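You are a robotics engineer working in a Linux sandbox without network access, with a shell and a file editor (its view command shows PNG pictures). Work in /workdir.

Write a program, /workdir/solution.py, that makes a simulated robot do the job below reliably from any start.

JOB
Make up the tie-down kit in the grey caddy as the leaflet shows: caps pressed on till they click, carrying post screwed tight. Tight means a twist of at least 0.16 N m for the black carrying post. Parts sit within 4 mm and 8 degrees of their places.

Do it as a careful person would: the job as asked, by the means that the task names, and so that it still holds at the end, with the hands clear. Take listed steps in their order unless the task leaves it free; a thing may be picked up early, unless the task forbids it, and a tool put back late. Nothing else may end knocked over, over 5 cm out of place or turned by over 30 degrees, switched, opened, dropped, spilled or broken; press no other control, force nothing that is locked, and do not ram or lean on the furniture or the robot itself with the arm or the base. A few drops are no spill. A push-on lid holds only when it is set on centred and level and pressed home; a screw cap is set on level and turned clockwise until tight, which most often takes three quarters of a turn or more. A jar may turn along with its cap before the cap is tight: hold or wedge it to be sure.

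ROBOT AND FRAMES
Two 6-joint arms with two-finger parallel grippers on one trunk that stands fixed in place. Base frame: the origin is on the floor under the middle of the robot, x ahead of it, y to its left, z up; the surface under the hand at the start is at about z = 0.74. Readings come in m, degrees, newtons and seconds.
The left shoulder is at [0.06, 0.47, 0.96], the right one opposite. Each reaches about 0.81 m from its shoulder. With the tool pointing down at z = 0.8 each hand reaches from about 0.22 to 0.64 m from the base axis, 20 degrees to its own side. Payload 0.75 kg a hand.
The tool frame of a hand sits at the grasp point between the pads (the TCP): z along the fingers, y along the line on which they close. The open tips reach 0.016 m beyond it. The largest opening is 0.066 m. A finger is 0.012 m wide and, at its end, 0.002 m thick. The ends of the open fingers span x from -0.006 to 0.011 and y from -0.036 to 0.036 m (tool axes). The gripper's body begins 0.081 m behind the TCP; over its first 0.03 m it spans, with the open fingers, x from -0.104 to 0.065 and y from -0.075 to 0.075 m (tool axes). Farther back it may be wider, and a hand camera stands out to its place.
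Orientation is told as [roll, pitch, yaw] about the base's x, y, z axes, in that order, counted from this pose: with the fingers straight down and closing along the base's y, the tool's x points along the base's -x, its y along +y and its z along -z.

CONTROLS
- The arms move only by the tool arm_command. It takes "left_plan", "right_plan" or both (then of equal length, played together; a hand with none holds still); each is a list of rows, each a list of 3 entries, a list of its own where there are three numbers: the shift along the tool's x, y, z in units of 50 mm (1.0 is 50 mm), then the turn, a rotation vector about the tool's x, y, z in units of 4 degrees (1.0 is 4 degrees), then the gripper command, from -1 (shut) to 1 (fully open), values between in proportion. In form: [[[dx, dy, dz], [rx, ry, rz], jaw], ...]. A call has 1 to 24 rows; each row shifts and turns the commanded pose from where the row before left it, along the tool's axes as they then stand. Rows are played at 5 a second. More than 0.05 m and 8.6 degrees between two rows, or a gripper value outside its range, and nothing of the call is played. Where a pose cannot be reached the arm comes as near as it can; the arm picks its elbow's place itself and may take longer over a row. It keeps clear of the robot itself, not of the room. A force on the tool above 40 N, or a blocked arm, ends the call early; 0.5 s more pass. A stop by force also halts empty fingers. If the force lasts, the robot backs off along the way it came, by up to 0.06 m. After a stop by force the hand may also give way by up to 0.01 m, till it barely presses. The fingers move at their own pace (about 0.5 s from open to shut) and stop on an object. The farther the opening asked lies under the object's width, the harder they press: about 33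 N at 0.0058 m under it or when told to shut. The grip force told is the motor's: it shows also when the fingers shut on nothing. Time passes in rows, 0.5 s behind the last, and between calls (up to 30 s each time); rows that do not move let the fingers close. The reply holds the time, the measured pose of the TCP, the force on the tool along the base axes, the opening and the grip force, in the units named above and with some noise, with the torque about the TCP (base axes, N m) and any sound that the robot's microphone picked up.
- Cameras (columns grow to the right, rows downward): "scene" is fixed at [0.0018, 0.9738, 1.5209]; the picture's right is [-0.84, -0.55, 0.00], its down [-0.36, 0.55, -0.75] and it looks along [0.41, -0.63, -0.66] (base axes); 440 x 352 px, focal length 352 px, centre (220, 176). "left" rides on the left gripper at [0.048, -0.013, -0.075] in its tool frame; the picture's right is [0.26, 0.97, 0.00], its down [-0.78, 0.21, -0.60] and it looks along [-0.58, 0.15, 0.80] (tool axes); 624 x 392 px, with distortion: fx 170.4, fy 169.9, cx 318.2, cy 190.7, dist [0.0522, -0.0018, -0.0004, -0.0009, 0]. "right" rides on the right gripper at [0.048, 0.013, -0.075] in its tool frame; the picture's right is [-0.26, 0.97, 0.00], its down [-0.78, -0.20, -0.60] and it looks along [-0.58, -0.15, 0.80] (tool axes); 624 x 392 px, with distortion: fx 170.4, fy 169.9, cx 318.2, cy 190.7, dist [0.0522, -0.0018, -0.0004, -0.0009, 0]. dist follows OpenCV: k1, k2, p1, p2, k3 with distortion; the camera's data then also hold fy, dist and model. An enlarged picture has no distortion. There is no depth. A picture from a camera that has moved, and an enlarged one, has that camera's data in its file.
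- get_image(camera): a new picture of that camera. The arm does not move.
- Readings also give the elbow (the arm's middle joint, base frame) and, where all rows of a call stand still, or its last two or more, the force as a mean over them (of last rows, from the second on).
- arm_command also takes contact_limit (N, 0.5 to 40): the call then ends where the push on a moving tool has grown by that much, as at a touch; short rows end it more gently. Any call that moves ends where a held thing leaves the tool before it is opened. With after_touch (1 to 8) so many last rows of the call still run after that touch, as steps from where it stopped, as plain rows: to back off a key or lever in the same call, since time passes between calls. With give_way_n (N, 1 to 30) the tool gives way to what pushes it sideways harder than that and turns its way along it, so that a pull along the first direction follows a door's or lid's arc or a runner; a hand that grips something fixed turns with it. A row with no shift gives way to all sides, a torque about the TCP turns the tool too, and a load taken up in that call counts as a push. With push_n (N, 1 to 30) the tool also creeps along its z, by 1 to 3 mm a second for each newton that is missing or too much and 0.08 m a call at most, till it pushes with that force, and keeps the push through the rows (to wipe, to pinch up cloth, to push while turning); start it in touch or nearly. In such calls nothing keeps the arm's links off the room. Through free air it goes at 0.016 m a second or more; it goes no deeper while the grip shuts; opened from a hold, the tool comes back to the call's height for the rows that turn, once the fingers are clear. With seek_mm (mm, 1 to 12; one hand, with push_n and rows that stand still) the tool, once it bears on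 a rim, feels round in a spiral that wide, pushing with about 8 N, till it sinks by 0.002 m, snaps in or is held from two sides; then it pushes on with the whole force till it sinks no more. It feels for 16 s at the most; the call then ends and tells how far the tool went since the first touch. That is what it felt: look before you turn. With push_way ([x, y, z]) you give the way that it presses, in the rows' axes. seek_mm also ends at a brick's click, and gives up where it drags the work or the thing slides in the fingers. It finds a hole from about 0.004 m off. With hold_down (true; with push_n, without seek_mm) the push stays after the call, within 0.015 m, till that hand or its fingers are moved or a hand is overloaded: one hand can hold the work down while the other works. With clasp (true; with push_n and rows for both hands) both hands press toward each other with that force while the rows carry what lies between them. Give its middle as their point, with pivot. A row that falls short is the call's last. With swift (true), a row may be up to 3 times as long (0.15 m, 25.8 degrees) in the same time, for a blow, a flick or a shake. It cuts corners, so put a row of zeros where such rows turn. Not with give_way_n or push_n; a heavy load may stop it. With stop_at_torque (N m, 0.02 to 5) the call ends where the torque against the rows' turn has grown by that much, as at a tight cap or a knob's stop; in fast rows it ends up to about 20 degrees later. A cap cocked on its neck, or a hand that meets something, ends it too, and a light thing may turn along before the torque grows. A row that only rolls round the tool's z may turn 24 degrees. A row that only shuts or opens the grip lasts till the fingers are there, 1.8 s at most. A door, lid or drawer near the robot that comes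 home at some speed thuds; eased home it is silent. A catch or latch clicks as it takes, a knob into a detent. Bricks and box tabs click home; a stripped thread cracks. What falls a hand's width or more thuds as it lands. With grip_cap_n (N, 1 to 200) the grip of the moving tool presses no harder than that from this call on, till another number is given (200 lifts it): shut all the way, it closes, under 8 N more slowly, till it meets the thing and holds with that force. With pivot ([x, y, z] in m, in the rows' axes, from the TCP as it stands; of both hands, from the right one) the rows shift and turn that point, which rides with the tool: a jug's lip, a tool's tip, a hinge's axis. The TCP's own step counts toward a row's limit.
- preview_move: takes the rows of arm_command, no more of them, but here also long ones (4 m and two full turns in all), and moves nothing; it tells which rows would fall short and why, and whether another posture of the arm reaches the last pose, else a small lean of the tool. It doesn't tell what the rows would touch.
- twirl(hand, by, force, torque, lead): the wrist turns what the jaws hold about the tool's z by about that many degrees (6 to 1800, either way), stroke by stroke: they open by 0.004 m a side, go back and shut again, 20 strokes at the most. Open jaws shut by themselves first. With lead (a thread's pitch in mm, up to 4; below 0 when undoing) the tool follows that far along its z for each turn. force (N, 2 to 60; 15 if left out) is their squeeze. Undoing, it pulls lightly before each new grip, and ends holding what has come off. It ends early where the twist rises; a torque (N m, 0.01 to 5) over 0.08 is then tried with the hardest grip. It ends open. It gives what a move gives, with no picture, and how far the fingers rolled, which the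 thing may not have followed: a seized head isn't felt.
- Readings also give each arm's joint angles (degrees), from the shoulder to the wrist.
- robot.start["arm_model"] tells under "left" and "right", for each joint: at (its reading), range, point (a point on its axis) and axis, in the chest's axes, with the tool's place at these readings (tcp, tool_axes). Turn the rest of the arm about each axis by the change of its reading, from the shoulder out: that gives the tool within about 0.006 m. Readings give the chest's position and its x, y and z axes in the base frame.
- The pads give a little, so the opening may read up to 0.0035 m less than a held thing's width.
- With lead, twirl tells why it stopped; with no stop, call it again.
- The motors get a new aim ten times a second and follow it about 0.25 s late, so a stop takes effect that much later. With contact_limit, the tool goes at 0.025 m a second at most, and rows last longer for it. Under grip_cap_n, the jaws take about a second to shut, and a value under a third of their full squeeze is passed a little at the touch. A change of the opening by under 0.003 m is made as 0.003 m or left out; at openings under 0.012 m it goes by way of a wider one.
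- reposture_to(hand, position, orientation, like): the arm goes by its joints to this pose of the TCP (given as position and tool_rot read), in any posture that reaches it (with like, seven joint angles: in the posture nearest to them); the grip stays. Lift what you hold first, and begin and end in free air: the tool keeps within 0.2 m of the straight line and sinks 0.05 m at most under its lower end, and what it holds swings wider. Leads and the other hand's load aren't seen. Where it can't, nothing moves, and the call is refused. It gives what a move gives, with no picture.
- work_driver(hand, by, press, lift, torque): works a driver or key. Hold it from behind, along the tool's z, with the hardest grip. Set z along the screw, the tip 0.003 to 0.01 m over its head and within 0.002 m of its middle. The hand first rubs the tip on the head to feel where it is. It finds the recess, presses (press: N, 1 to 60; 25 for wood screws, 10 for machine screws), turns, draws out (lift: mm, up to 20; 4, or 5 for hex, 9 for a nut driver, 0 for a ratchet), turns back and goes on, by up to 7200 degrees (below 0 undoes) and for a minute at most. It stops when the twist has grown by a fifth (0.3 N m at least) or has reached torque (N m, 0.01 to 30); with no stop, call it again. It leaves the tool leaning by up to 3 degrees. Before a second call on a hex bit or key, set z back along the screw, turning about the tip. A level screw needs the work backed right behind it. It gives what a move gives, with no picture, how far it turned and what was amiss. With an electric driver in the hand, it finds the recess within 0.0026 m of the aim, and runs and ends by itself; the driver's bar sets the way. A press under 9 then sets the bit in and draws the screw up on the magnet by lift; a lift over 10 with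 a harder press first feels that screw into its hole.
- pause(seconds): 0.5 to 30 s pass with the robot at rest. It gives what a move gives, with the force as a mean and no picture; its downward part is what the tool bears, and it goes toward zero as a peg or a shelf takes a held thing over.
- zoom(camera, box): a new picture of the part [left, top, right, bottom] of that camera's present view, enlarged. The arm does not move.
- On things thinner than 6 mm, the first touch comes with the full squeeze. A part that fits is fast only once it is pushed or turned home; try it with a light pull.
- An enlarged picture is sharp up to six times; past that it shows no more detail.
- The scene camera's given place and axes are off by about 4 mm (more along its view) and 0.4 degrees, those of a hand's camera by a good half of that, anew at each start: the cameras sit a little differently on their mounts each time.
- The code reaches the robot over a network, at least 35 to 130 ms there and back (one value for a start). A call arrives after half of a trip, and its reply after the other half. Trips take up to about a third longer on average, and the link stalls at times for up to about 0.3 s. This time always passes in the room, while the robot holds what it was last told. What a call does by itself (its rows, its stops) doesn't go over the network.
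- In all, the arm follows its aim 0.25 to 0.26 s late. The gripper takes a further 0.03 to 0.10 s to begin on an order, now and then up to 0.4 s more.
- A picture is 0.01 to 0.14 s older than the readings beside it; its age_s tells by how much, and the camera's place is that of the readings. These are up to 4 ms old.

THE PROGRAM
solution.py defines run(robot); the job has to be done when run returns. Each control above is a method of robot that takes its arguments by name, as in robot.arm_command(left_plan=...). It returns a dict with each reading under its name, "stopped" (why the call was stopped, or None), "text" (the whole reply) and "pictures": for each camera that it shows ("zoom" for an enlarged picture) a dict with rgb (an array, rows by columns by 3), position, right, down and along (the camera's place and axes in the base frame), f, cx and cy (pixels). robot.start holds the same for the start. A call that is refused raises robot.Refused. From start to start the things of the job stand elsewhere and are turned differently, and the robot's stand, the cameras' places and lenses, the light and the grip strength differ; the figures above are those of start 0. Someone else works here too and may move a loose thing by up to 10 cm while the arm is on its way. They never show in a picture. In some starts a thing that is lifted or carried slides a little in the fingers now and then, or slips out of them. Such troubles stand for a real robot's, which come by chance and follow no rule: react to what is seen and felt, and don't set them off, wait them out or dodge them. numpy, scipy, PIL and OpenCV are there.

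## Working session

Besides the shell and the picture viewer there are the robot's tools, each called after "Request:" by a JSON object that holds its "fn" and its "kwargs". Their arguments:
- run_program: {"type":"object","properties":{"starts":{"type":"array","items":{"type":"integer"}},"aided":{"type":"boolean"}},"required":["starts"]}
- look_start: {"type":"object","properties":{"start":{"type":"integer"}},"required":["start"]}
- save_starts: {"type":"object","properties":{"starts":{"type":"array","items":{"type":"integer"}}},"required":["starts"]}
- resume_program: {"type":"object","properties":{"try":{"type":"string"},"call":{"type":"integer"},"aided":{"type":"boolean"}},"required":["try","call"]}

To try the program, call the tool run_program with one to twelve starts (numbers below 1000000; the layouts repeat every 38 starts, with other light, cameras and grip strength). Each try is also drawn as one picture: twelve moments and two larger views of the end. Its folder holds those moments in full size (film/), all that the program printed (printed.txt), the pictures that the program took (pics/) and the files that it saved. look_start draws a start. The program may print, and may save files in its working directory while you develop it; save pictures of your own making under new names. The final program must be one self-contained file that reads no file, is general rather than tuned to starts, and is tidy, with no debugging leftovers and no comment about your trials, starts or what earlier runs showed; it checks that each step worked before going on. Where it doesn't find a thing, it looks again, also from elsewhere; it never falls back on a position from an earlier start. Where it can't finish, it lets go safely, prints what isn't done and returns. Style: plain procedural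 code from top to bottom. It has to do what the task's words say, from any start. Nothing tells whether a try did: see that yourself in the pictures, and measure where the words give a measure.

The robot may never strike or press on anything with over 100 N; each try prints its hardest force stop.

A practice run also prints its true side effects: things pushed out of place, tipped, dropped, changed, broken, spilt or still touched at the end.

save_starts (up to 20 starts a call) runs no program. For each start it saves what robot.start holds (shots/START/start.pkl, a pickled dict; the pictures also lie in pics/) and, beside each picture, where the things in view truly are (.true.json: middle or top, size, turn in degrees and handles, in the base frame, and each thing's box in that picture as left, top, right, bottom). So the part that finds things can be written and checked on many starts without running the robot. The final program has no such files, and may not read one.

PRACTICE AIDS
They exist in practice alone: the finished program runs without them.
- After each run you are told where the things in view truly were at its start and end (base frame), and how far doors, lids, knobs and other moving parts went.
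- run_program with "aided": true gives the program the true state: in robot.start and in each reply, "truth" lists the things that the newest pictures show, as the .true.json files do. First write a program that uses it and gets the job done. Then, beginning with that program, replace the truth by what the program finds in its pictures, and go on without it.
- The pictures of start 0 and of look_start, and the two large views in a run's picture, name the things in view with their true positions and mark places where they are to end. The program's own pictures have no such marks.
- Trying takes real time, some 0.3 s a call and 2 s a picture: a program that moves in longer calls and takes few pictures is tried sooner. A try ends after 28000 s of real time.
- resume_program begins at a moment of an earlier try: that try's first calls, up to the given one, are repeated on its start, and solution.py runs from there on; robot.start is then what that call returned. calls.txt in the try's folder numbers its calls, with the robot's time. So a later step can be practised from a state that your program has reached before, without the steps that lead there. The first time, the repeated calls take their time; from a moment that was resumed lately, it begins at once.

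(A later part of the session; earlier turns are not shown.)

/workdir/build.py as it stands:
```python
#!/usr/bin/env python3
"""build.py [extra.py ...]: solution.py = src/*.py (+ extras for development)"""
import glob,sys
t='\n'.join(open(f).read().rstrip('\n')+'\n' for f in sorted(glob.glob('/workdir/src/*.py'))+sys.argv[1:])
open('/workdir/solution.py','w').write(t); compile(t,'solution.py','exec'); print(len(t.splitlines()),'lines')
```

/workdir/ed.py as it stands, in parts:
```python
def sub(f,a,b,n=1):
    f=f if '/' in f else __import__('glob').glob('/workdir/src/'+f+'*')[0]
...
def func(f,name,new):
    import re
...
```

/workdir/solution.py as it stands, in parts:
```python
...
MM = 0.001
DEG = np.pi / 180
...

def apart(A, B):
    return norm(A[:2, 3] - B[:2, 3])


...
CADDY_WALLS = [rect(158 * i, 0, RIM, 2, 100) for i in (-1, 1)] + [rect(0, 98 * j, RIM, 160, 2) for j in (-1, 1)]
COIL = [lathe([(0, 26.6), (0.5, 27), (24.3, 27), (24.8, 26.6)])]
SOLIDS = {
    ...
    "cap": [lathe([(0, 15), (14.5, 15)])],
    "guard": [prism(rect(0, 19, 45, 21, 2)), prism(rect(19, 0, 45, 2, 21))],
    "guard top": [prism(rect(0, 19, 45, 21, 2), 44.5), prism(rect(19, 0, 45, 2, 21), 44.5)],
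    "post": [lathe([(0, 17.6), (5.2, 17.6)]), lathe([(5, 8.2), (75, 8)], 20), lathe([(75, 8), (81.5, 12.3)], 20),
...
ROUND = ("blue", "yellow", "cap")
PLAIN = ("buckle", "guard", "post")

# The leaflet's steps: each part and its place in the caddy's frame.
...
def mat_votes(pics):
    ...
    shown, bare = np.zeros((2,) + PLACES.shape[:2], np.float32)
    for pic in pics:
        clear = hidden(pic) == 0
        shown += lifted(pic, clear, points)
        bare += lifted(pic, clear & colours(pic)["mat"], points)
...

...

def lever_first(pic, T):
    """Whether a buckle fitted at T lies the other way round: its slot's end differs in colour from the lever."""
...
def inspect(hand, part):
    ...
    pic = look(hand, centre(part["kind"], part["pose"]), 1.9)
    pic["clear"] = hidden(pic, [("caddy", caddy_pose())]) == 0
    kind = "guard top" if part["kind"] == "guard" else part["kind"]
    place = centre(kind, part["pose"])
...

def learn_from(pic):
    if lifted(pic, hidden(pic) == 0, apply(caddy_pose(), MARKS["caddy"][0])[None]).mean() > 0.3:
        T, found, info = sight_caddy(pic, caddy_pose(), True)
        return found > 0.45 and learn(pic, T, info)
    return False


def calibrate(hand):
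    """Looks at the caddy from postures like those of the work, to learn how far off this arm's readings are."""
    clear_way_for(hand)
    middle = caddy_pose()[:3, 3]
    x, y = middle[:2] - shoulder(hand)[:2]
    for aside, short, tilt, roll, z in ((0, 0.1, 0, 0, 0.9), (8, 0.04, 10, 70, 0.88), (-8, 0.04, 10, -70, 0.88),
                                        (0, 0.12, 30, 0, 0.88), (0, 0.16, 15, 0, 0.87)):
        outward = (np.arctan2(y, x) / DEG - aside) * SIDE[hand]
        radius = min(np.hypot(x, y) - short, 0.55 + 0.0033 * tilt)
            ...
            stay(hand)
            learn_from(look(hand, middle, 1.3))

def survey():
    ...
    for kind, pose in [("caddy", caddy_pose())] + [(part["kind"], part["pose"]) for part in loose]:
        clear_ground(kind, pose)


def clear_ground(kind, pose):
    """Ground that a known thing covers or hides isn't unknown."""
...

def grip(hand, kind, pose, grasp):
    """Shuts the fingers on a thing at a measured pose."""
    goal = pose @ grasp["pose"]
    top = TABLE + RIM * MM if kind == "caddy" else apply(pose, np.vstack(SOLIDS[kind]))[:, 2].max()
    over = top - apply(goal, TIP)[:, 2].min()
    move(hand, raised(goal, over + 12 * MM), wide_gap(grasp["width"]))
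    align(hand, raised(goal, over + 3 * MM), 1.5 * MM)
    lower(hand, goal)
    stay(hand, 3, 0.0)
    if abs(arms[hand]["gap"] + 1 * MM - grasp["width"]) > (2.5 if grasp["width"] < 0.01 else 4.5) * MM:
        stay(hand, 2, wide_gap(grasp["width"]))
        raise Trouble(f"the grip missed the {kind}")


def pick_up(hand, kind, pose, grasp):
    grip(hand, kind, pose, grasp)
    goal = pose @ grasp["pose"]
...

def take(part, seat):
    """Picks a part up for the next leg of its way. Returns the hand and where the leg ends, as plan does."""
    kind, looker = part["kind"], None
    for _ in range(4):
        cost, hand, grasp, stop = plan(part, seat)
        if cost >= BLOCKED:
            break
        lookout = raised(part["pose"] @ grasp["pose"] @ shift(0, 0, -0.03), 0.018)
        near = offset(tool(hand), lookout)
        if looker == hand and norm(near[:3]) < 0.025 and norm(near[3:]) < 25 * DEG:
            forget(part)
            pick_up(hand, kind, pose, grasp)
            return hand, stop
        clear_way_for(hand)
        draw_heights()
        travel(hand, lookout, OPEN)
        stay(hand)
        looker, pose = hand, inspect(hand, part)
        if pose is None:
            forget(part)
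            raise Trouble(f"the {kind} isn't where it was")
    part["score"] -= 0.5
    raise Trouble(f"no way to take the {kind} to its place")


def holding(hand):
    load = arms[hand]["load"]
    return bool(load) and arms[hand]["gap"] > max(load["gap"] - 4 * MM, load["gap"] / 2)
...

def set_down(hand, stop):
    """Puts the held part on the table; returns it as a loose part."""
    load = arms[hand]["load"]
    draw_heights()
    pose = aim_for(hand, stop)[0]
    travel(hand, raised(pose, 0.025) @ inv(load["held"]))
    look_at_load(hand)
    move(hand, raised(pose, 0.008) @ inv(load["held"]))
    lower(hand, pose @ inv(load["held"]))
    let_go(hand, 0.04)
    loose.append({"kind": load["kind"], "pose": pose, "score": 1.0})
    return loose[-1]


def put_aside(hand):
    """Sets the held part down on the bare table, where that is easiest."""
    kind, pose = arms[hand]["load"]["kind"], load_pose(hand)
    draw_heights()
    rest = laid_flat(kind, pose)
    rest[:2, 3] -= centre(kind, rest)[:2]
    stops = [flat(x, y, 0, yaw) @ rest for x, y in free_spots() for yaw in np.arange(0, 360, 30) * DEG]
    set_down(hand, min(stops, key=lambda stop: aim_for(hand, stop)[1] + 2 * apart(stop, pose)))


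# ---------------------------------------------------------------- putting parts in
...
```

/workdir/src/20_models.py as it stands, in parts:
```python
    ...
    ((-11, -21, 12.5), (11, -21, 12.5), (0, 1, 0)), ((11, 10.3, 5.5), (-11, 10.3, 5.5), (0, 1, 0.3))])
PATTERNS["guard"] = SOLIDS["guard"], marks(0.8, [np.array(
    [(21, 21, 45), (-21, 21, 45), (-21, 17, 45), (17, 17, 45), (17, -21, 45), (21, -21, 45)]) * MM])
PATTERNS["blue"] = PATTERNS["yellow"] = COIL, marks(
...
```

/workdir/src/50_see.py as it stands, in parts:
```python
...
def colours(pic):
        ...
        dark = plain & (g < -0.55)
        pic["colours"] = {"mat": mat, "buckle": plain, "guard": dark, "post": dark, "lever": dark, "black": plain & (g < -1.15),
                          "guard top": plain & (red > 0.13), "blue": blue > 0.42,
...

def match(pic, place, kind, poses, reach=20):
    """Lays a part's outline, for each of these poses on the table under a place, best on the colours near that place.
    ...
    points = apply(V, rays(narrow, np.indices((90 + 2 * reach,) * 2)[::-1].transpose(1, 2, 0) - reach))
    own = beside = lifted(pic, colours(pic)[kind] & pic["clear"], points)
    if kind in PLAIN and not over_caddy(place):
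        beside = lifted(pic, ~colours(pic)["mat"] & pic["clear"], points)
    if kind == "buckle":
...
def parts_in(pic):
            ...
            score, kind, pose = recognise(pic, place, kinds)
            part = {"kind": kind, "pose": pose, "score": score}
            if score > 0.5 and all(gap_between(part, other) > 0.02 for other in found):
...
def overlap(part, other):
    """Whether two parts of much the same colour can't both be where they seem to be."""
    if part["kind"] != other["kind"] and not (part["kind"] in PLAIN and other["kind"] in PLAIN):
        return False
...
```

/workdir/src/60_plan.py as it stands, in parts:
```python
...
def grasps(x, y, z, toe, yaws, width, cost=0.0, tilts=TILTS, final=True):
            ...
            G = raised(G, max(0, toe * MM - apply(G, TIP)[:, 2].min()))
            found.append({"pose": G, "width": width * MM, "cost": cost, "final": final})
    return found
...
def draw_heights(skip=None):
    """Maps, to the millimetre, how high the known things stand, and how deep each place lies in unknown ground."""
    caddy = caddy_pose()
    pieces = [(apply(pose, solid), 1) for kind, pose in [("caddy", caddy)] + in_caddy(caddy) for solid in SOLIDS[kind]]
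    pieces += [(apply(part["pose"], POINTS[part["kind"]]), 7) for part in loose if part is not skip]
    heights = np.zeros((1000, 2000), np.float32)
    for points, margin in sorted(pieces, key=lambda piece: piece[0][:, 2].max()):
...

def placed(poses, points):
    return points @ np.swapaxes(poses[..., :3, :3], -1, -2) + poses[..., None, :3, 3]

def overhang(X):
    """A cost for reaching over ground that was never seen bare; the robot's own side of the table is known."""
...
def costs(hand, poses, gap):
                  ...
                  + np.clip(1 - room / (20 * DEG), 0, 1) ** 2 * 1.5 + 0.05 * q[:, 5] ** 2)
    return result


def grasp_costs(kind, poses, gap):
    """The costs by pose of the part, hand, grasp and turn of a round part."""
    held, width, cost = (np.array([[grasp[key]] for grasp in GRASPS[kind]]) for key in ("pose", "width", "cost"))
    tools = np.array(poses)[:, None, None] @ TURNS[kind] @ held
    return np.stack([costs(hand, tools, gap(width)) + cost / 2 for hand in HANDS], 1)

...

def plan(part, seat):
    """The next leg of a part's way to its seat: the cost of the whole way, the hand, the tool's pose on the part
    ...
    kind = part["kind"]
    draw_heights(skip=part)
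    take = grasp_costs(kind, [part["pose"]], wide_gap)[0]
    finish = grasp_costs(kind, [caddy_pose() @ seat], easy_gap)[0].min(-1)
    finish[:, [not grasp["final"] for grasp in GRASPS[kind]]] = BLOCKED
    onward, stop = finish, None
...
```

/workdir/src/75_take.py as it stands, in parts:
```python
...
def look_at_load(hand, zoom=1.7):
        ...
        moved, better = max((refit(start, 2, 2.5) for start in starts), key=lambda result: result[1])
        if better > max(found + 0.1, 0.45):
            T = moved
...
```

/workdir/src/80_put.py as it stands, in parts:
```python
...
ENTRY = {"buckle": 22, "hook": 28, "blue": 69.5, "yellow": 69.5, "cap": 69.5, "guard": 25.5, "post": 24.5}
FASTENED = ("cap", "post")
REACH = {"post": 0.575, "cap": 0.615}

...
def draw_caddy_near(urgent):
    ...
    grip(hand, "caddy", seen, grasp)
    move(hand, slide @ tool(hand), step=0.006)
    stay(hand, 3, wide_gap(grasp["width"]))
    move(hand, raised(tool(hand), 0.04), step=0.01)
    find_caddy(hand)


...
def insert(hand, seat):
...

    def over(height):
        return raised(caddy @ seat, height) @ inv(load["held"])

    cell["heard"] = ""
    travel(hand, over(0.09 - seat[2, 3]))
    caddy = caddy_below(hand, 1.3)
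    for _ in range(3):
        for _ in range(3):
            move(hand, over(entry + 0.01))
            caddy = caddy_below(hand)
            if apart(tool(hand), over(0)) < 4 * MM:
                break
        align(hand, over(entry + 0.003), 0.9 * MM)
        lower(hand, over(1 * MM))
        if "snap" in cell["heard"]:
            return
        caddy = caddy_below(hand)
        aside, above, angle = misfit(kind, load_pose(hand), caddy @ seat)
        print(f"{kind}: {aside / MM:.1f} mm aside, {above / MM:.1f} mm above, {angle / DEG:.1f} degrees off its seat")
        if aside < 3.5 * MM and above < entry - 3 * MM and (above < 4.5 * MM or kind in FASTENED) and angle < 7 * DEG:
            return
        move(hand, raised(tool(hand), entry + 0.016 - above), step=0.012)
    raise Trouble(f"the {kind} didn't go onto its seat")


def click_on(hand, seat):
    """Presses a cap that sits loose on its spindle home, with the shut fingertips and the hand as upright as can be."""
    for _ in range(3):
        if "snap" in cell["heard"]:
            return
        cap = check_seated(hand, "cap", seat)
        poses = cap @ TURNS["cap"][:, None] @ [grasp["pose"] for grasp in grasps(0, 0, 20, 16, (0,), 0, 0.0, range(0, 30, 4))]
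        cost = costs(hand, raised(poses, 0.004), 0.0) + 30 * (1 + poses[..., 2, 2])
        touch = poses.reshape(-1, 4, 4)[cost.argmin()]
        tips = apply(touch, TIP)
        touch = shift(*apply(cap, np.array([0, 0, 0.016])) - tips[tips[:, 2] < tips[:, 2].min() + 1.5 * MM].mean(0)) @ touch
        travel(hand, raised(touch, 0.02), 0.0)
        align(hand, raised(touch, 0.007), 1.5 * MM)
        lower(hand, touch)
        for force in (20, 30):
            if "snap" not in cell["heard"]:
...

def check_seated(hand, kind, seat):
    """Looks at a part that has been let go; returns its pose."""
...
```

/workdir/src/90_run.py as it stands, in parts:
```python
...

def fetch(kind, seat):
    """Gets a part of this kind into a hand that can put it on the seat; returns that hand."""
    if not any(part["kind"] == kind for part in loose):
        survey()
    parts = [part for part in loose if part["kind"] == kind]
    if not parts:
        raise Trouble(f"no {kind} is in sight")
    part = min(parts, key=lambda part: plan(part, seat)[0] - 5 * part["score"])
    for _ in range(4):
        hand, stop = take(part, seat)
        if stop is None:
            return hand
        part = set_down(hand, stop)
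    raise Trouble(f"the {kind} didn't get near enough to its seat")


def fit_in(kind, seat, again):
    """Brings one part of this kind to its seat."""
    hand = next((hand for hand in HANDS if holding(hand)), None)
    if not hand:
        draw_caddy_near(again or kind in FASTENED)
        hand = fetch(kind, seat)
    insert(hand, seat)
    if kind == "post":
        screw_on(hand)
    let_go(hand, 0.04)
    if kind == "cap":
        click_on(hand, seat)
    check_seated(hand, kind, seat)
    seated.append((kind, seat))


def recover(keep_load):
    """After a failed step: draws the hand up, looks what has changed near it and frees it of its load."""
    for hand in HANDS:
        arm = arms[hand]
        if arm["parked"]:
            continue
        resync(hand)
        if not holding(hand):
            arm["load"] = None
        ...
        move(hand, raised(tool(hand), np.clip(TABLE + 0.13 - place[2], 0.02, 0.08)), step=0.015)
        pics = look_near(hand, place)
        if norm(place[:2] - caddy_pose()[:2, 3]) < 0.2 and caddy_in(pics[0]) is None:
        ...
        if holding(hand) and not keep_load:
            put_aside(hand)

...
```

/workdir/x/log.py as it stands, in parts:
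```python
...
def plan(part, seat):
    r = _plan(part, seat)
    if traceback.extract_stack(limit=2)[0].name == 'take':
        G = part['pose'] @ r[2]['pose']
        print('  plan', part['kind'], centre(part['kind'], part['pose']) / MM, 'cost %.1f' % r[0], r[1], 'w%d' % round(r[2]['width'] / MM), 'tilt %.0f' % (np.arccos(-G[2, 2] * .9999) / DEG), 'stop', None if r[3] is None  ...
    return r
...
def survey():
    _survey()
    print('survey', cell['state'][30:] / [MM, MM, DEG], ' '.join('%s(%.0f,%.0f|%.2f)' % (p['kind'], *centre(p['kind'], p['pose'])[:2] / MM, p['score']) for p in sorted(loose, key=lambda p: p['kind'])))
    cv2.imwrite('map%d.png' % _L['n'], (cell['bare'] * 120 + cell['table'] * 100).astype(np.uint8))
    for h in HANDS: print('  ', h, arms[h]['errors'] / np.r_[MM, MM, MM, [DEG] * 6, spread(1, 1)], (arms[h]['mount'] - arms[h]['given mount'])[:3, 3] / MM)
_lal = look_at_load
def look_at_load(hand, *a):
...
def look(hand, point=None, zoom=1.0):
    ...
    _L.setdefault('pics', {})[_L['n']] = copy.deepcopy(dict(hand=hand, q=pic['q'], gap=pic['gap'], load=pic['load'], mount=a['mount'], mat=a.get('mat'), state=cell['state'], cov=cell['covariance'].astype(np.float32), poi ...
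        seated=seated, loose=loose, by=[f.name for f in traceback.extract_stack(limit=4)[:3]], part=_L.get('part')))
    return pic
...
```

```bash
cd /workdir && python3 - <<'EOF'
from ed import *
sub('20','''    "guard": [prism(rect(0, 19, 45, 21, 2)), prism(rect(19, 0, 45, 2, 21))],
    "guard top": [prism(rect(0, 19, 45, 21, 2), 44.5), prism(rect(19, 0, 45, 2, 21), 44.5)],''',
'''    "guard": [np.vstack([prism(rect(0, 19, 44.3, 21, 2)), GUARD_TOPS[0]]), np.vstack([prism(rect(19, 0, 44.3, 2, 21)), GUARD_TOPS[1]])],
    "guard top": [prism(top, 44.6) for top in GUARD_TOPS],''')
sub('20','COIL = [','GUARD_TOPS = rect(0, 18.7, 45, 20.5, 1.8), rect(18.7, 0, 45, 1.8, 20.5)\nCOIL = [')
sub('20','''marks(0.8, [np.array(
    [(21, 21, 45), (-21, 21, 45), (-21, 17, 45), (17, 17, 45), (17, -21, 45), (21, -21, 45)]) * MM])''',
'''marks(0.8, [np.array(
    [(20.5, 20.5, 45), (-20.5, 20.5, 45), (-20.5, 17, 45), (17, 17, 45), (17, -20.5, 45), (20.5, -20.5, 45)]) * MM])''')
sub('20','''PLAIN = ("buckle", "guard", "post")''','''PLAIN = ("buckle", "guard", "post")
TIPPING = {"buckle": 55, "hook": 65, "blue": 48, "yellow": 48, "cap": 45, "guard": 14, "post": 12}''')
sub('50','''"lever": dark,''','''"lever": plain & (g < -0.35),''')
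sub('50','''    own = beside = lifted(pic, colours(pic)[kind] & pic["clear"], points)
    if kind in PLAIN and not over_caddy(place):
''','''    kind = "lever" if kind == "buckle" and over_caddy(place, 0.02) else kind
    own = lifted(pic, colours(pic)[kind] * np.maximum(pic["clear"], pic["shared"]), points)
    beside = lifted(pic, colours(pic)[kind] & pic["clear"], points)
    if kind in PLAIN and not over_caddy(place, 0.02):
''')
sub('50','''def match(''','''@cache
def tumbled(kind):
    """Poses turned every way, about 15 degrees apart; guards and coils are the same upside down."""
    return [grounded(kind, spin(2, yaw * DEG) @ spin(0, lean * DEG) @ spin(2, 2 * np.pi * way / ways))
            for lean in range(0, 91 if kind in ("guard", "blue", "yellow") else 181, 15) for yaw in range(0, 360, 15)
            for ways in [1 if kind in ROUND + ("post",) else round(23 * np.sin(lean * DEG)) + 1] for way in range(ways)]


def lean_of(kind, poses):
    """The angle by which a part is tipped from the way it should lie."""
    lean = np.arccos(np.clip(poses[..., 2, 2], -1, 1))
    if kind == "post":
        return np.minimum(lean, np.abs(lean - np.pi / 2))
    return np.minimum(lean, np.pi - lean) if kind in ("guard", "blue", "yellow") else lean


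def set_aside_known(pic, stray=None):
    """Marks what the fingers and the caddy hide as no evidence. The kind of a stray may lie in the caddy or on its like."""
    things = in_caddy(caddy_pose())
    if stray:
        things = [(kind, pose) for kind, pose in things if alike(kind, stray)]
    pic.update(clear=hidden(pic, things + [("caddy", caddy_pose())] * (not stray)) == 0, shared=0.4 * bool(stray))


def alike(kind, other):
    return kind == other or kind in PLAIN and other in PLAIN


def match(''')
sub('50','''    if part["kind"] != other["kind"] and not (part["kind"] in PLAIN and other["kind"] in PLAIN):''','''    if not alike(part["kind"], other["kind"]):''')
sub('50','''    caddy = caddy_pose()
    for pic in pics:
        pic["clear"] = hidden(pic, [("caddy", caddy)] + in_caddy(caddy)) == 0
''','''    for pic in pics:
        set_aside_known(pic)
''')
sub('50','''            part = {"kind": kind, "pose": pose, "score": score}''','''            part = {"kind": kind, "pose": pose, "score": score, "stray": False}''')
sub('50','''def lever_first(''','''def tumbled_at(pics, place, kind, before):
    """The score and the pose of a part that lies any way up near a place; before is its pose when last seen."""
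    poses = np.array(tumbled(kind))
    prior = 0.015 * poses[:, :3, 2] @ before[:3, 2] - 3 * placed(poses, MIDDLES[kind][None])[:, 0, 2]
    prior -= prior.max()
    likely = np.argsort(-match(pics[0], place, kind, poses)[0] - prior)[:250]
    scores, sights = map(np.array, zip(*[match(pic, place, kind, poses[likely]) for pic in pics]))
    best = (scores.mean(0) + prior[likely]).argmax()
    across = [np.eye(3) - np.outer(sight, sight) / (sight @ sight) for sight in sights[:, best]]
    lenses = [camera(pic)[:3, 3] for pic in pics]
    meet = np.linalg.solve(sum(across) + 0.001 * np.eye(3), sum(map(np.dot, across, lenses)) + 0.001 * place)
    floor = FLOOR * MM * over_caddy(meet, -0.005)
    height = meet[2] - place[2] if meet[2] - place[2] > floor + 6 * MM else floor
    scatter = max(norm(A @ (meet - lens)) for A, lens in zip(across, lenses))
    return scores[:, best].mean() - 10 * scatter, shift(*meet[:2], TABLE + height) @ poses[likely[best]]


def find_stray(pics, kind, before):
    """Searches for a part that may have fallen, also in the caddy, and adds it to the loose parts."""
    found, tried = [], []
    for pic in pics:
        set_aside_known(pic, kind)
    places = [place for pic in pics for place in patches(pic, "lever" if kind == "buckle" else kind, loose)]
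    for place in sorted(places, key=lambda place: norm(place - before[:3, 3])):
        views = [pic for pic in pics if lifted(pic, hidden(pic) == 0, place + ring(0, 0, 0, 15)[None]).mean() > 0.8]
        if len(tried) < 5 and len(views) > 1 and all(norm(place - other) > 0.03 for other in tried):
            tried.append(place)
            score, pose = tumbled_at(sorted(views, key=lambda pic: grain(pic, place))[:3], place, kind, before)
            ready = lean_of(kind, pose) < 20 * DEG and not over_caddy(centre(kind, pose), 0.012)
            part = {"kind": kind, "pose": laid_flat(kind, pose) if ready else pose, "score": score, "stray": not ready}
            if score > 0.45 and all(gap_between(part, other) > 0.02 for other in loose if alike(kind, other["kind"])):
                found.append(part)
    if found and missing(kind) > 0:
        loose.append(max(found, key=lambda part: part["score"]))


def lever_first(''')
sub('50','''    pic["clear"] = hidden(pic, [("caddy", caddy_pose())]) == 0
''','''    set_aside_known(pic, part["stray"] and part["kind"])
    if part["stray"]:
        score, part["pose"] = recheck(pic, part, 10)
        return part["pose"] if score > 0.35 else None
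''')
t=open('src/60_plan.py').read()
a=t.index('def placed('); b=t.index('def overhang')
open('src/60_plan.py','w').write(t[:a]+t[b:])
sub('10','def apart(',t[a:b]+'def apart(')
sub('60','''"width": width * MM, "cost": cost, "final": final})''','''"width": width * MM, "cost": cost, "final": final, "play": (2.5 if width < 10 else 4.5) * MM})''')
sub('60','''def plan(part, seat):''','''def best_stop(kind, holds, near):
    """Lays a part on the bare table as upright as may be. Each way to hold it is a cost, a hand and a grasp.

    Returns the best way with its whole cost, and the part's pose on the table.
    """
    tilts = np.arange(-72, 73, 3) * DEG
    tools = spin(1, tilts) @ DOWN
    lowest, ways = placed(tools, HAND_POINTS)[..., 2].min(1), []
    for cost, hand, grasp in holds:
        poses = tools @ inv(grasp["pose"])
        lean = lean_of(kind, poses) / DEG
        guess = cost + np.where(lean < TIPPING[kind], lean / 8, 14 + lean / 10)
        for n in np.flatnonzero(placed(poses, POINTS[kind])[..., 2].min(1) < lowest + 2 * MM):
            ways.append((guess[n] + (tilts[n] / (35 * DEG)) ** 2, guess[n], hand, grasp, poses[n]))
    turns = np.array([flat(x, y, TABLE, yaw) for x, y in free_spots() for yaw in np.arange(0, 360, 30) * DEG])
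    best = (BLOCKED, HANDS[0], None, None)
    for _, cost, hand, grasp, pose in sorted(ways, key=lambda way: way[0])[:60 * bool(len(turns))]:
        stops = turns @ grounded(kind, pose)
        total = cost + costs(hand, raised(stops @ grasp["pose"], 2 * MM), easy_gap(grasp["width"]))
        total += 3 * norm(stops[:, :2, 3] - near[:2], axis=1)
        if total.min() < best[0]:
            best = (total.min(), hand, grasp, stops[total.argmin()])
    return best


def plan_rescue(part):
    """As plan, for a part that lies tipped or in the caddy: it is pinched across any of its lines that is about level."""
    kind, pose = part["kind"], part["pose"]
    lines = [(apply(turn @ grasp["pose"], PINCH), (turn @ grasp["pose"])[:3, 1], grasp["width"], grasp["cost"])
             for grasp in GRASPS[kind] for turn in TURNS[kind][:12] if grasp["pose"][2, 2] < -0.999]
    if kind != "post":
        lines += [(point * [1, 1, 0] + MIDDLES[kind] * [0, 0, 1], np.eye(3)[2], 2 * MIDDLES[kind][2], 2.0) for point, *_ in lines[:1]]
    floor, found = FLOOR * over_caddy(centre(kind, pose), -0.005), []
    for point, way, width, cost in lines:
        x, y, z = apply(raised(pose, -TABLE), point) / MM
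        way = pose[:3, :3] @ way
        yaw = np.arctan2(way[1], way[0]) / DEG
        if abs(way[2]) < 0.55:
            found += grasps(x, y, z - 1, floor + 0.7, (yaw - 90, yaw + 90), width / MM + 3 + 10 * abs(way[2]), cost + 6 * abs(way[2]))
    tools = raised(np.array([grasp["pose"] for grasp in found]).reshape(-1, 4, 4), TABLE)
    holds = [(cost + grasp["cost"], hand, dict(grasp, pose=inv(pose) @ T, play=0.03)) for hand in HANDS
             for cost, grasp, T in zip(costs(hand, tools, wide_gap(np.array([grasp["width"] for grasp in found]))), found, tools)
             if cost < BLOCKED]
    return best_stop(kind, holds, pose[:3, 3])


def plan(part, seat):''')
sub('60','''    draw_heights(skip=part)
''','''    draw_heights(skip=part)
    if part["stray"]:
        return plan_rescue(part)
''')
func('70','look_near','''
def look_near(hand, place, count=3):
    """Wide pictures from above a place of the table: the clearest view first, and then from well apart."""
    clear_way_for(hand)
    arm = arms[hand]
    x, y = place[:2] - shoulder(hand)[:2]
    far = np.hypot(x, y)
    views = np.array([posture(hand, (np.arctan2(y, x) + aside / far) / DEG * SIDE[hand], np.clip(far - short, 0.22, 0.56),
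                              np.clip((far - 0.45) * 100, 0, 25), turn, 0.92)
                      for short in (0.12, 0.04, -0.03, -0.09) for aside in (-0.07, 0, 0.07) for turn in (-45, 0, 45)])
    worth = -np.minimum(costs(hand, views, OPEN), 20) - 3 * norm(views[:, :2, 3] - place[:2], axis=1)
    round_about = place + np.vstack([ring(0, 0, 0, r) for r in (10, 30, 60, 100)])[None]
    for n, q in enumerate(joints_for(hand, views)):
        view = dict(arm["lens"], hand=hand, q=q, gap=arm["gap"] if arm["load"] else OPEN, load=arm["load"])
        worth[n] += 8 * lifted(view, hidden(view) == 0, round_about).mean()
    pics = []
    for _ in range(count):
        view = views[worth.argmax()]
        travel(hand, view, None if arm["load"] else OPEN)
        stay(hand)
        pics.append(look(hand))
        worth -= 30 * np.clip(0.12 - norm(views[:, :2, 3] - view[:2, 3], axis=1), 0, None)
    return pics
''')
func('70','learn_from','''
def learn_from(pic):
    """Learns from a picture that should show the caddy; returns whether it shows that the caddy isn't there."""
    if share_in_view(pic, caddy_pose()) < 0.3:
        return False
    T, found, info = sight_caddy(pic, caddy_pose(), True)
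    return not (found > 0.45 and learn(pic, T, info))
''')
sub('70','''            learn_from(look(hand, middle, 1.3))''','''            if learn_from(look(hand, middle, 1.3)) and learn_from(look(hand)):
                find_caddy(hand)''')
sub('70','''    middle = caddy_pose()[:3, 3]
    x, y = middle[:2] - shoulder(hand)[:2]
    for aside''','''    for aside''')
sub('70','''        outward = (np.arctan2''','''        middle = caddy_pose()[:3, 3]
        x, y = middle[:2] - shoulder(hand)[:2]
        outward = (np.arctan2''')
sub('70','''        clear_ground(kind, pose)

''','''        clear_ground(kind, pose)
    return pics

''')
# ---- taking
func('75','grip','''
def grip(hand, kind, pose, grasp):
    """Shuts the fingers on a thing at a measured pose."""
    arm, goal = arms[hand], pose @ grasp["pose"]
    top = TABLE + RIM * MM if kind == "caddy" else apply(pose, POINTS[kind])[:, 2].max()
    over = top - apply(goal, TIP)[:, 2].min()
    move(hand, raised(goal, over + 12 * MM), wide_gap(grasp["width"]))
    align(hand, raised(goal, over + 3 * MM), 1.5 * MM)
    lower(hand, goal)
    stay(hand, 3, 0.0)
    if abs(arm["gap"] + 1 * MM - grasp["width"]) > grasp["play"] or arm["gap"] < 1 * MM:
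        stay(hand, 2, wide_gap(grasp["width"]))
        raise Trouble(f"the grip missed the {kind}")
    held = inv(grasp["pose"] @ nudge(offset(goal, tool(hand)) * [1, 0, 1, 0, 1, 0]))
    arm["load"] = {"kind": kind, "held": held, "taken": held, "width": arm["gap"] + 1 * MM, "gap": arm["gap"]}
''')
func('75','pick_up','')
func('75','take','''
def take(part, seat):
    """Picks a part up for the next leg of its way. Returns the hand and where the leg ends, as plan does."""
    kind, looker = part["kind"], None
    for _ in range(5):
        cell["last seen"] = part["pose"]
        cost, hand, grasp, stop = plan(part, seat)
        if cost >= BLOCKED:
            break
        lookout = raised(part["pose"] @ grasp["pose"] @ shift(0, 0, -0.03), 0.018)
        near = offset(tool(hand), lookout)
        if looker == hand and norm(near[:3]) < 0.025 and norm(near[3:]) < 25 * DEG:
            forget(part)
            grip(hand, kind, pose, grasp)
            move(hand, raised(pose @ grasp["pose"], 0.025), step=0.012)
            return hand, stop
        clear_way_for(hand)
        draw_heights()
        travel(hand, lookout, OPEN)
        stay(hand)
        looker, pose = hand, inspect(hand, part)
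        if pose is None:
            break
    forget(part)
    cell["misses"].append((kind, centre(kind, part["pose"])))
    raise Trouble(f"no way to take the {kind} to its place" if cost >= BLOCKED else f"the {kind} isn't where it was")
''')
sub('75','''        if better > max(found + 0.1, 0.45):''','''        if better > max(found + 0.2, 0.55):''')
func('75','set_down','''
def set_down(hand, stop):
    """Puts the held part on the table; returns it as a loose part."""
    load = arms[hand]["load"]
    kind = load["kind"]
    draw_heights()
    pose = aim_for(hand, stop)[0]
    travel(hand, raised(pose, 0.025) @ inv(load["held"]))
    look_at_load(hand)
    move(hand, raised(pose, 0.012) @ inv(load["held"]))
    lower(hand, raised(pose, -1.5 * MM) @ inv(load["held"]))
    cell["last seen"] = pose
    let_go(hand, 0.04)
    stray = lean_of(kind, pose) > TIPPING[kind] * DEG
    loose.append({"kind": kind, "pose": pose if stray else laid_flat(kind, pose), "score": 1.0, "stray": stray})
    return loose[-1]
''')
func('75','put_aside','''
def put_aside(hand):
    """Sets the held part down on the bare table, where that is easiest."""
    load = arms[hand]["load"]
    draw_heights()
    stop = best_stop(load["kind"], [(0.0, hand, {"pose": inv(load["held"]), "width": load["width"]})], tool(hand)[:3, 3])[3]
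    if stop is None:
        raise Trouble(f"there is no room to set the {load['kind']} down")
    set_down(hand, stop)
''')
# ---- putting in
sub('80','''    move(hand, slide @ tool(hand), step=0.006)
    stay(hand, 3, wide_gap(grasp["width"]))
    move(hand, raised(tool(hand), 0.04), step=0.01)
''','''    try:
        move(hand, slide @ tool(hand), step=0.006)
    finally:
        let_go(hand, 0.04)
''')
t=open('src/80_put.py').read()
a=t.index('    def over(height):'); b=t.index('def click_on')
t=t[:a]+'''    def over(height):
        along = np.cross(tool(hand)[:3, 1], [0, 0, 1])
        return shift(*probes[0] * MM * along[:2], height) @ caddy @ seat @ inv(load["held"])

    cell["heard"], probes = "", [0, -2.2, 2.2, 0]
    travel(hand, over(0.09 - seat[2, 3]))
    caddy = caddy_below(hand, 1.3)
    for _ in range(4):
        for _ in range(3):
            move(hand, over(entry + 0.01))
            caddy = caddy_below(hand)
            if apart(tool(hand), over(0)) < 4 * MM:
                break
        align(hand, over(entry + 0.003), 0.9 * MM)
        lower(hand, over(1 * MM))
        if "snap" in cell["heard"]:
            return
        caddy = caddy_below(hand)
        aside, above, angle = misfit(kind, load_pose(hand), caddy @ seat)
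        print(f"{kind}: {aside / MM:.1f} mm aside, {above / MM:.1f} mm above, {angle / DEG:.1f} degrees off its seat")
        if aside < 4.5 * MM and above < (entry - 3 * MM if kind in FASTENED else 5 * MM) and angle < 12 * DEG:
            return
        if apart(tool(hand), over(0)) < 1.3 * MM:
            probes.pop(0)
        move(hand, raised(tool(hand), entry + 0.016 - above), step=0.012)
    raise Trouble(f"the {kind} didn't go onto its seat")


def on_seat(hand, kind, seat, proud=0.0):
    """The pose of a part that has been let go, if it is on its seat or stands no more than proud above; else None."""
    stay(hand, 2, max(arms[hand]["asked"], 0.05))
    place = centre(kind, caddy_pose() @ seat)
    pic = look(hand, place, np.clip(norm(place - (tool(hand) @ arms[hand]["mount"])[:3, 3]) / 0.085, 1.7, 3))
    caddy = caddy_in(pic, [(kind, caddy_pose() @ seat)])
    if caddy is None:
        raise Trouble("the caddy isn't where it was")
    T = inv(camera(pic)) @ raised(caddy @ seat, proud / 2)
    sigma = np.r_[2 * MM, 2 * MM, 2 * MM + proud / 3, 2 * DEG, 2 * DEG, 4 * DEG]
    T, found, _ = max((fit(pic, kind, start, screened(pic, kind, start), sigma, (10, 6, 4, 2.5, 2))
                       for start in T @ spin(2, np.array([0, 15, 30] if kind == "post" else [0]) * DEG)), key=lambda result: result[1])
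    aside, above, angle = misfit(kind, camera(pic) @ T, caddy @ seat)
    print(f"   let go: found {found:.2f} {aside / MM:.1f} mm aside, {above / MM:.1f} mm above, {angle / DEG:.1f} degrees")
    if found > 0.45 and aside < 3.6 * MM and -5 * MM < above < 3.6 * MM + proud and angle < 7 * DEG + 10 * proud:
        return camera(pic) @ T
    return None


'''+t[b:t.index('def check_seated')].rstrip()+'''


def grip_standing_post(hand, seat):
    """Takes hold again of a post that stands on its stud; returns the hand that holds it."""
    cost = grasp_costs("post", [caddy_pose() @ seat], wide_gap)[0, :, 0]
    h, t = np.unravel_index(cost.argmin(), cost.shape)
    hand, grasp = HANDS[h], dict(GRASPS["post"][0], pose=TURNS["post"][t] @ GRASPS["post"][0]["pose"])
    clear_way_for(hand)
    travel(hand, raised(caddy_pose() @ seat @ grasp["pose"], 0.05), OPEN)
    pose = on_seat(hand, "post", seat, PROUD["post"])
    if pose is None:
        raise Trouble("the post doesn't stand on its stud")
    grip(hand, "post", shift(*pose[:3, 3] - (caddy_pose() @ seat)[:3, 3]) @ caddy_pose() @ seat, grasp)
    return hand
'''
open('src/80_put.py','w').write(t)
sub('80','''FASTENED = ("cap", "post")''','''FASTENED = ("cap", "post")
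PROUD = {"cap": 5 * MM, "post": 7 * MM}''')
sub('80','''        cap = check_seated(hand, "cap", seat)
''','''        cap = on_seat(hand, "cap", seat, PROUD["cap"])
        if cap is None:
            raise Trouble("the cap doesn't sit on its spindle")
''')
t=open('src/90_run.py').read()
t=t[:t.index('def fetch')]+'''def fetch(kind, seat):
    """Gets a part of this kind into a hand that can put it on the seat, a fallen one first; returns that hand."""
    if not any(part["kind"] == kind for part in loose):
        find_stray(survey(), kind, cell["last seen"])
    parts = [part for part in loose if part["kind"] == kind]
    if not parts:
        raise Trouble(f"no {kind} is in sight")
    part = min(parts, key=lambda part: min(plan(part, seat)[0], BLOCKED) - 5 * part["score"] - 50 * part["stray"])
    for _ in range(7):
        hand, stop = take(part, seat)
        if stop is None:
            return hand
        part = set_down(hand, stop)
    raise Trouble(f"the {kind} didn't get near enough to its seat")


def bring(kind, seat, urgent):
    """Brings a part of this kind onto its seat; returns the hand, which still holds it."""
    hand = next((hand for hand in HANDS if holding(hand)), None)
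    if not hand:
        draw_caddy_near(urgent or kind in FASTENED)
        hand = fetch(kind, seat)
    insert(hand, seat)
    return hand


def finish(hand, kind, seat):
    """Fastens a part that is on its seat where the leaflet asks for it, lets it go and checks that it sits well."""
    cell["last seen"] = caddy_pose() @ seat
    if kind == "post" and not holding(hand):
        hand = grip_standing_post(hand, seat)
    try:
        if kind == "post":
            screw_on(hand)
    finally:
        if arms[hand]["load"]:
            let_go(hand, 0.04)
    if kind == "cap":
        click_on(hand, seat)
    if on_seat(hand, kind, seat) is None:
        raise Trouble(f"the {kind} doesn't sit on its seat")


def recover(kind, seat):
    """After a failed step, draws the hand up and looks what has changed. Returns the hand if the part is on its seat."""
    hand = min(HANDS, key=lambda hand: arms[hand]["parked"])
    arm, caddy = arms[hand], caddy_pose()
    resync(hand)
    if arm["load"]:
        cell["last seen"] = load_pose(hand)
    if not holding(hand):
        arm["load"] = None
        stay(hand, 2, min(OPEN, max(arm["asked"], arm["gap"] + 0.008)))
    move(hand, raised(tool(hand), np.clip(TABLE + 0.13 - tool(hand)[2, 3], 0.02, 0.08)), step=0.015)
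    place = centre(kind, cell["last seen"])
    pics = look_near(hand, place)
    if sum(map(learn_from, pics)) > 1:
        find_caddy(hand)
    if arm["load"]:
        if norm(offset(caddy, caddy_pose()) / spread(10, 3)) < 1:
            put_aside(hand)
        return None
    if norm((place - centre(kind, caddy @ seat))[:2]) < 0.06:
        look_near(hand, centre(kind, caddy_pose() @ seat), 1)
        if on_seat(hand, kind, seat, PROUD.get(kind, 0.0)) is not None:
            return hand
    find_stray(pics, kind, cell["last seen"])
    note_parts(pics)
    return None


def fit_in(kind, seat):
    """Does one step of the leaflet, trying again where it fails; returns whether it is done."""
    for attempt in range(12):
        try:
            hand = recover(kind, seat) if attempt else None
            finish(hand or bring(kind, seat, attempt > 1), kind, seat)
            seated.append((kind, seat))
            return True
        except (Trouble, cell["robot"].Refused) as trouble:
            print(trouble)
    return False


def run(robot):
    begin(robot)
    survey()
    cell["last seen"] = caddy_pose()
    for kind, seat in SEATS:
        if not fit_in(kind, seat):
            break
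    for hand in HANDS:
        if holding(hand):
            put_aside(hand)
        park(hand)
'''
open('src/90_run.py','w').write(t)
sub('x/log.py','''    _survey()
    print('survey',''','''    r = _survey()
    print('survey',''')
sub('x/log.py','''_lal = look_at_load''','''    return r
_ta = tumbled_at
def tumbled_at(pics, place, kind, before):
    s, P = _ta(pics, place, kind, before); c = centre(kind, P)
    tr = [(t['centre'], t['yaw'], t['tilt']) for p in pics[:1] for t in p.get('truth') or [] if kind in t['name'] and norm(np.array(t['centre']) - c) < .04]
    print('  stray?', kind, '%.2f' % s, c / MM, 'lean %.0f' % (np.arccos(P[2, 2] * .9999) / DEG), 'in' if over_caddy(c) else 'out', tr[:1])
    return s, P
_lal = look_at_load''')
sub('x/log.py',"seated=seated, loose=loose,","seated=seated, loose=loose, last=cell.get('last seen'),")
sub('x/log.py',"'cost %.1f' % r[0], r[1],","'STRAY' * bool(part['stray']), 'cost %.1f' % r[0], r[1],")
sub('x/log.py',"== 'take':","== 'take' and r[2]:")
EOF
python3 build.py x/log.py && python3 -m pyflakes solution.py 2>/dev/null | head
```

```text
1921 lines
```

```bash
cd /workdir && cat > x/drop.py <<'EOF'
_insert = insert
_done = set()
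def insert(hand, seat):
    load = arms[hand]['load']
    if len(seated) in _done: return _insert(hand, seat)
    _done.add(len(seated)); rng = np.random.default_rng(int(cell['state'][30] * 1e6) + len(seated))
    draw_heights(); pose = aim_for(hand, caddy_pose() @ seat)[0]
    goal = shift(*rng.uniform(-.05, .05, 2), 0.08 - seat[2, 3]) @ pose @ inv(load['held'])
    travel(hand, goal); stay(hand, 3, min(OPEN, load['width'] + .012)); stay(hand, 3, 0.0)
    print('DROPPED', load['kind'], centre(load['kind'], inv(caddy_pose()) @ load_pose(hand)) / MM)
    raise Trouble('dropped')
def trial(robot):
    SEATS[:] = [SEATS[i] for i in (1, 4, 8, 10, 12, 14, 18)]
    global missing
    full = {'buckle': 3, 'hook': 3, 'blue': 1, 'yellow': 1, 'cap': 1, 'guard': 3, 'post': 0}
    _m = missing
    missing = lambda kind: _m(kind) + full[kind]
    _run(robot)
EOF
python3 build.py x/log.py x/drop.py
```

```text
1940 lines
```

Request:
{"fn": "run_program", "kwargs": {"starts": [3,7,14,15], "aided": true}}

```text
start 3: the program ran to its end; ended at 1395 s after 768 calls; force stops 1, the hardest at 40 N; side effects: none; picture: runs/019_start3/film.png
truly, at the start (base frame, m): grey strap caddy middle [0.341, 0.273, 0.775], turned -171.0 degrees; black corner guard middle [0.562, 0.616, 0.762], turned -13.0 degrees; blue strap coil middle [0.363, 0.684, 0.752], turned -47.0 degrees; red strap hook middle [0.446, 0.074, 0.744], turned 43.0 degrees; cam buckle middle [0.355, -0.162, 0.747], turned -107.0 degrees; black corner guard middle [0.393, 0.452, 0.762], turned 177.0 degrees; blue strap coil middle [0.556, 0.51, 0.752], turned -95.0 degrees; red strap hook middle [0.239, -0.13, 0.744], turned -58.0 degrees; cam buckle middle [0.336, -0.316, 0.747],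 turned -73.0 degrees; black corner guard middle [0.256, 0.46, 0.762], turned -35.0 degrees; yellow strap coil middle [0.409, 0.558, 0.752], turned -98.0 degrees; red strap hook middle [0.363, -0.048, 0.744], turned 72.0 degrees; cam buckle middle [0.486, -0.072, 0.747], turned 3.0 degrees; black corner guard middle [0.308, 0.545, 0.762], turned 23.0 degrees; yellow strap coil middle [0.675, 0.49, 0.752], turned 53.0 degrees; red strap hook middle [0.542, -0.302, 0.744], turned 48.0 degrees
truly, at the end (base frame, m): grey strap caddy middle [0.299, 0.292, 0.775], turned -171.0 degrees; black corner guard middle [0.234, 0.113, 0.767], turned -63.0 degrees; blue strap coil middle [0.394, 0.305, 0.76], turned -114.0 degrees; red strap hook middle [0.362, 0.238, 0.752], turned -171.0 degrees; cam buckle middle [0.355, -0.162, 0.747], turned -107.0 degrees; black corner guard middle [0.393, 0.452, 0.762], turned 177.0 degrees; blue strap coil middle [0.574, 0.14, 0.752], turned -163.0 degrees; red strap hook middle [0.239, -0.13, 0.744], turned -58.0 degrees; cam buckle middle [0.315, 0.357, 0.755], turned -170.0 degrees; black corner guard middle [0.27, 0.464, 0.762], turned -59.0 degrees; yellow strap coil middle [0.394, 0.306, 0.785], turned -142.0 degrees; red strap hook middle [0.363, -0.048, 0.744], turned 72.0 degrees; cam buckle middle [0.486, -0.072, 0.747], turned 3.0 degrees; black corner guard middle [0.208, 0.124, 0.761], turned -5.0 degrees; yellow strap coil middle [0.675, 0.49, 0.752], turned 53.0 degrees; red strap hook middle [0.542, -0.302, 0.744], turned 48.0 degrees
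seated 5 real s 1380 #767 1392s the grip missed the guard

start 7: the program ran to its end; ended at 1506 s after 1180 calls; force stops 0; side effects: none; picture: runs/019_start7/film.png
truly, at the start (base frame, m): grey strap caddy middle [0.496, 0.286, 0.775], turned 89.0 degrees; black corner guard middle [0.355, 0.786, 0.762], turned -82.0 degrees; blue strap coil middle [0.324, 0.624, 0.752], turned -155.0 degrees; red strap hook middle [0.462, 0.045, 0.744], turned -95.0 degrees; cam buckle middle [0.412, -0.069, 0.747], turned -23.0 degrees; black corner guard middle [0.714, 0.546, 0.762], turned -94.0 degrees; blue strap coil middle [0.583, 0.504, 0.752], turned -99.0 degrees; red strap hook middle [0.371, -0.221, 0.744], turned 53.0 degrees; cam buckle middle [0.265, 0.016, 0.747], turned 78.0 degrees; black corner guard middle [0.422, 0.624, 0.762], turned 108.0 degrees; yellow strap coil middle [0.619, 0.749, 0.752], turned -180.0 degrees; red strap hook middle [0.554, 0.003, 0.744], turned -86.0 degrees; cam buckle middle [0.253, -0.077, 0.747], turned -3.0 degrees; black corner guard middle [0.279, 0.244, 0.762], turned -138.0 degrees; yellow strap coil middle [0.517, 0.595, 0.752], turned -102.0 degrees; red strap hook middle [0.522, -0.152, 0.744], turned 106.0 degrees
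truly, at the end (base frame, m): grey strap caddy middle [0.496, 0.286, 0.775], turned 89.0 degrees; black corner guard middle [0.355, 0.786, 0.762], turned -82.0 degrees; blue strap coil middle [0.494, 0.191, 0.76], turned 147.0 degrees; red strap hook middle [0.433, 0.232, 0.752], turned 89.0 degrees; cam buckle middle [0.412, -0.069, 0.747], turned -23.0 degrees; black corner guard middle [0.714, 0.546, 0.762], turned -94.0 degrees; blue strap coil middle [0.583, 0.504, 0.752], turned -99.0 degrees; red strap hook middle [0.371, -0.221, 0.744], turned 53.0 degrees; cam buckle middle [0.567, 0.229, 0.765], turned -68.0 degrees; black corner guard middle [0.422, 0.624, 0.762], turned 108.0 degrees; yellow strap coil middle [0.619, 0.749, 0.752], turned -180.0 degrees; red strap hook middle [0.554, 0.003, 0.744], turned -86.0 degrees; cam buckle middle [0.556, 0.259, 0.757], turned 89.0 degrees; black corner guard middle [0.279, 0.244, 0.762], turned -138.0 degrees; yellow strap coil middle [0.493, 0.191, 0.785], turned -145.0 degrees; red strap hook middle [0.522, -0.152, 0.744], turned 106.0 degrees
seated 4 real s 1713 #1171 1489s the cap didn't go onto its seat

start 14: the program ran to its end; ended at 1135 s after 700 calls; force stops 1, the hardest at 40 N; side effects: none; picture: runs/019_start14/film.png
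truly, at the start (base frame, m): grey strap caddy middle [0.46, 0.304, 0.775], turned 180.0 degrees; black corner guard middle [0.464, 0.589, 0.762], turned 45.0 degrees; blue strap coil middle [0.53, 0.796, 0.752], turned -91.0 degrees; red strap hook middle [0.432, 0.122, 0.744], turned -164.0 degrees; cam buckle middle [0.309, 0.139, 0.747], turned -179.0 degrees; black corner guard middle [0.283, 0.619, 0.762], turned 107.0 degrees; blue strap coil middle [0.493, 0.475, 0.752], turned -46.0 degrees; red strap hook middle [0.463, 0.016, 0.744], turned -79.0 degrees; cam buckle middle [0.412, -0.186, 0.747], turned 173.0 degrees; black corner guard middle [0.421, 0.884, 0.762], turned -119.0 degrees; yellow strap coil middle [0.604, 0.514, 0.752], turned -2.0 degrees; red strap hook middle [0.559, 0.078, 0.744], turned 122.0 degrees; cam buckle middle [0.341, -0.113, 0.747], turned -55.0 degrees; black corner guard middle [0.308, 0.484, 0.762], turned 9.0 degrees; yellow strap coil middle [0.416, 0.711, 0.752], turned 82.0 degrees; red strap hook middle [0.58, -0.138, 0.744], turned 100.0 degrees
truly, at the end (base frame, m): grey strap caddy middle [0.46, 0.304, 0.775], turned 180.0 degrees; black corner guard middle [0.464, 0.589, 0.762], turned 45.0 degrees; blue strap coil middle [0.53, 0.796, 0.752], turned -91.0 degrees; red strap hook middle [0.514, 0.242, 0.752], turned -180.0 degrees; cam buckle middle [0.442, 0.428, 0.763], turned -176.0 degrees; black corner guard middle [0.235, 0.194, 0.744], turned 0.0 degrees; blue strap coil middle [0.554, 0.303, 0.76], turned -63.0 degrees; red strap hook middle [0.463, 0.016, 0.744], turned -79.0 degrees; cam buckle middle [0.412, -0.186, 0.747], turned 173.0 degrees; black corner guard middle [0.421, 0.884, 0.762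], turned -119.0 degrees; yellow strap coil middle [0.604, 0.514, 0.752], turned -2.0 degrees; red strap hook middle [0.559, 0.078, 0.744], turned 122.0 degrees; cam buckle middle [0.486, 0.366, 0.755], turned 180.0 degrees; black corner guard middle [0.326, 0.232, 0.776], turned 0.0 degrees; yellow strap coil middle [0.555, 0.305, 0.785], turned 74.0 degrees; red strap hook middle [0.58, -0.138, 0.744], turned 100.0 degrees
seated 5 real s 1209 #690 1130s it found no way there; nothing moved

start 15: the program ran to its end; ended at 2042 s after 1059 calls; force stops 0; side effects: none; picture: runs/019_start15/film.png
truly, at the start (base frame, m): grey strap caddy middle [0.431, 0.341, 0.775], turned -94.0 degrees; black corner guard middle [0.447, 0.841, 0.762], turned 39.0 degrees; blue strap coil middle [0.319, 0.774, 0.752], turned 155.0 degrees; red strap hook middle [0.474, 0.098, 0.744], turned -123.0 degrees; cam buckle middle [0.578, 0.181, 0.747], turned -178.0 degrees; black corner guard middle [0.489, 0.672, 0.762], turned 12.0 degrees; blue strap coil middle [0.72, 0.654, 0.752], turned 47.0 degrees; red strap hook middle [0.42, -0.153, 0.744], turned -89.0 degrees; cam buckle middle [0.603, -0.043, 0.747], turned 86.0 degrees; black corner guard middle [0.277, 0.851, 0.762], turned -106.0 degrees; yellow strap coil middle [0.273, 0.562, 0.752], turned 180.0 degrees; red strap hook middle [0.508, -0.083, 0.744], turned 174.0 degrees; cam buckle middle [0.382, 0.074, 0.747], turned -104.0 degrees; black corner guard middle [0.491, 0.768, 0.762], turned 156.0 degrees; yellow strap coil middle [0.52, 0.553, 0.752], turned -99.0 degrees; red strap hook middle [0.569, 0.077, 0.744], turned 108.0 degrees
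truly, at the end (base frame, m): grey strap caddy middle [0.347, 0.358, 0.775], turned -141.0 degrees; black corner guard middle [0.451, 0.11, 0.762], turned -149.0 degrees; blue strap coil middle [0.421, 0.418, 0.76], turned 85.0 degrees; red strap hook middle [0.428, 0.345, 0.752], turned -141.0 degrees; cam buckle middle [0.328, 0.422, 0.755], turned -140.0 degrees; black corner guard middle [0.352, 0.106, 0.762], turned 158.0 degrees; blue strap coil middle [0.72, 0.654, 0.752], turned 47.0 degrees; red strap hook middle [0.42, -0.153, 0.744], turned -89.0 degrees; black corner guard middle [0.291, 0.216, 0.77], turned 40.0 degrees; yellow strap coil middle [0.421, 0.417, 0.785], turned 172.0 degrees; red strap hook middle [0.508, -0.083, 0.744], turned 174.0 degrees; cam buckle middle [0.202, 0.397, 0.747], turned -141.0 degrees; black corner guard middle [0.491, 0.768, 0.762], turned 156.0 degrees; yellow strap coil middle [0.52, 0.553, 0.752], turned -99.0 degrees; cam buckle middle [0.252, -0.127, 0.747], turned 163.0 degrees; orange spindle cap middle [0.421, 0.418, 0.808], turned -105.0 degrees
seated 7 real s 2168 #1058 2039s    let go: found 0.94 0.5 mm aside, 2.8 mm above, 0.0 degrees
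```

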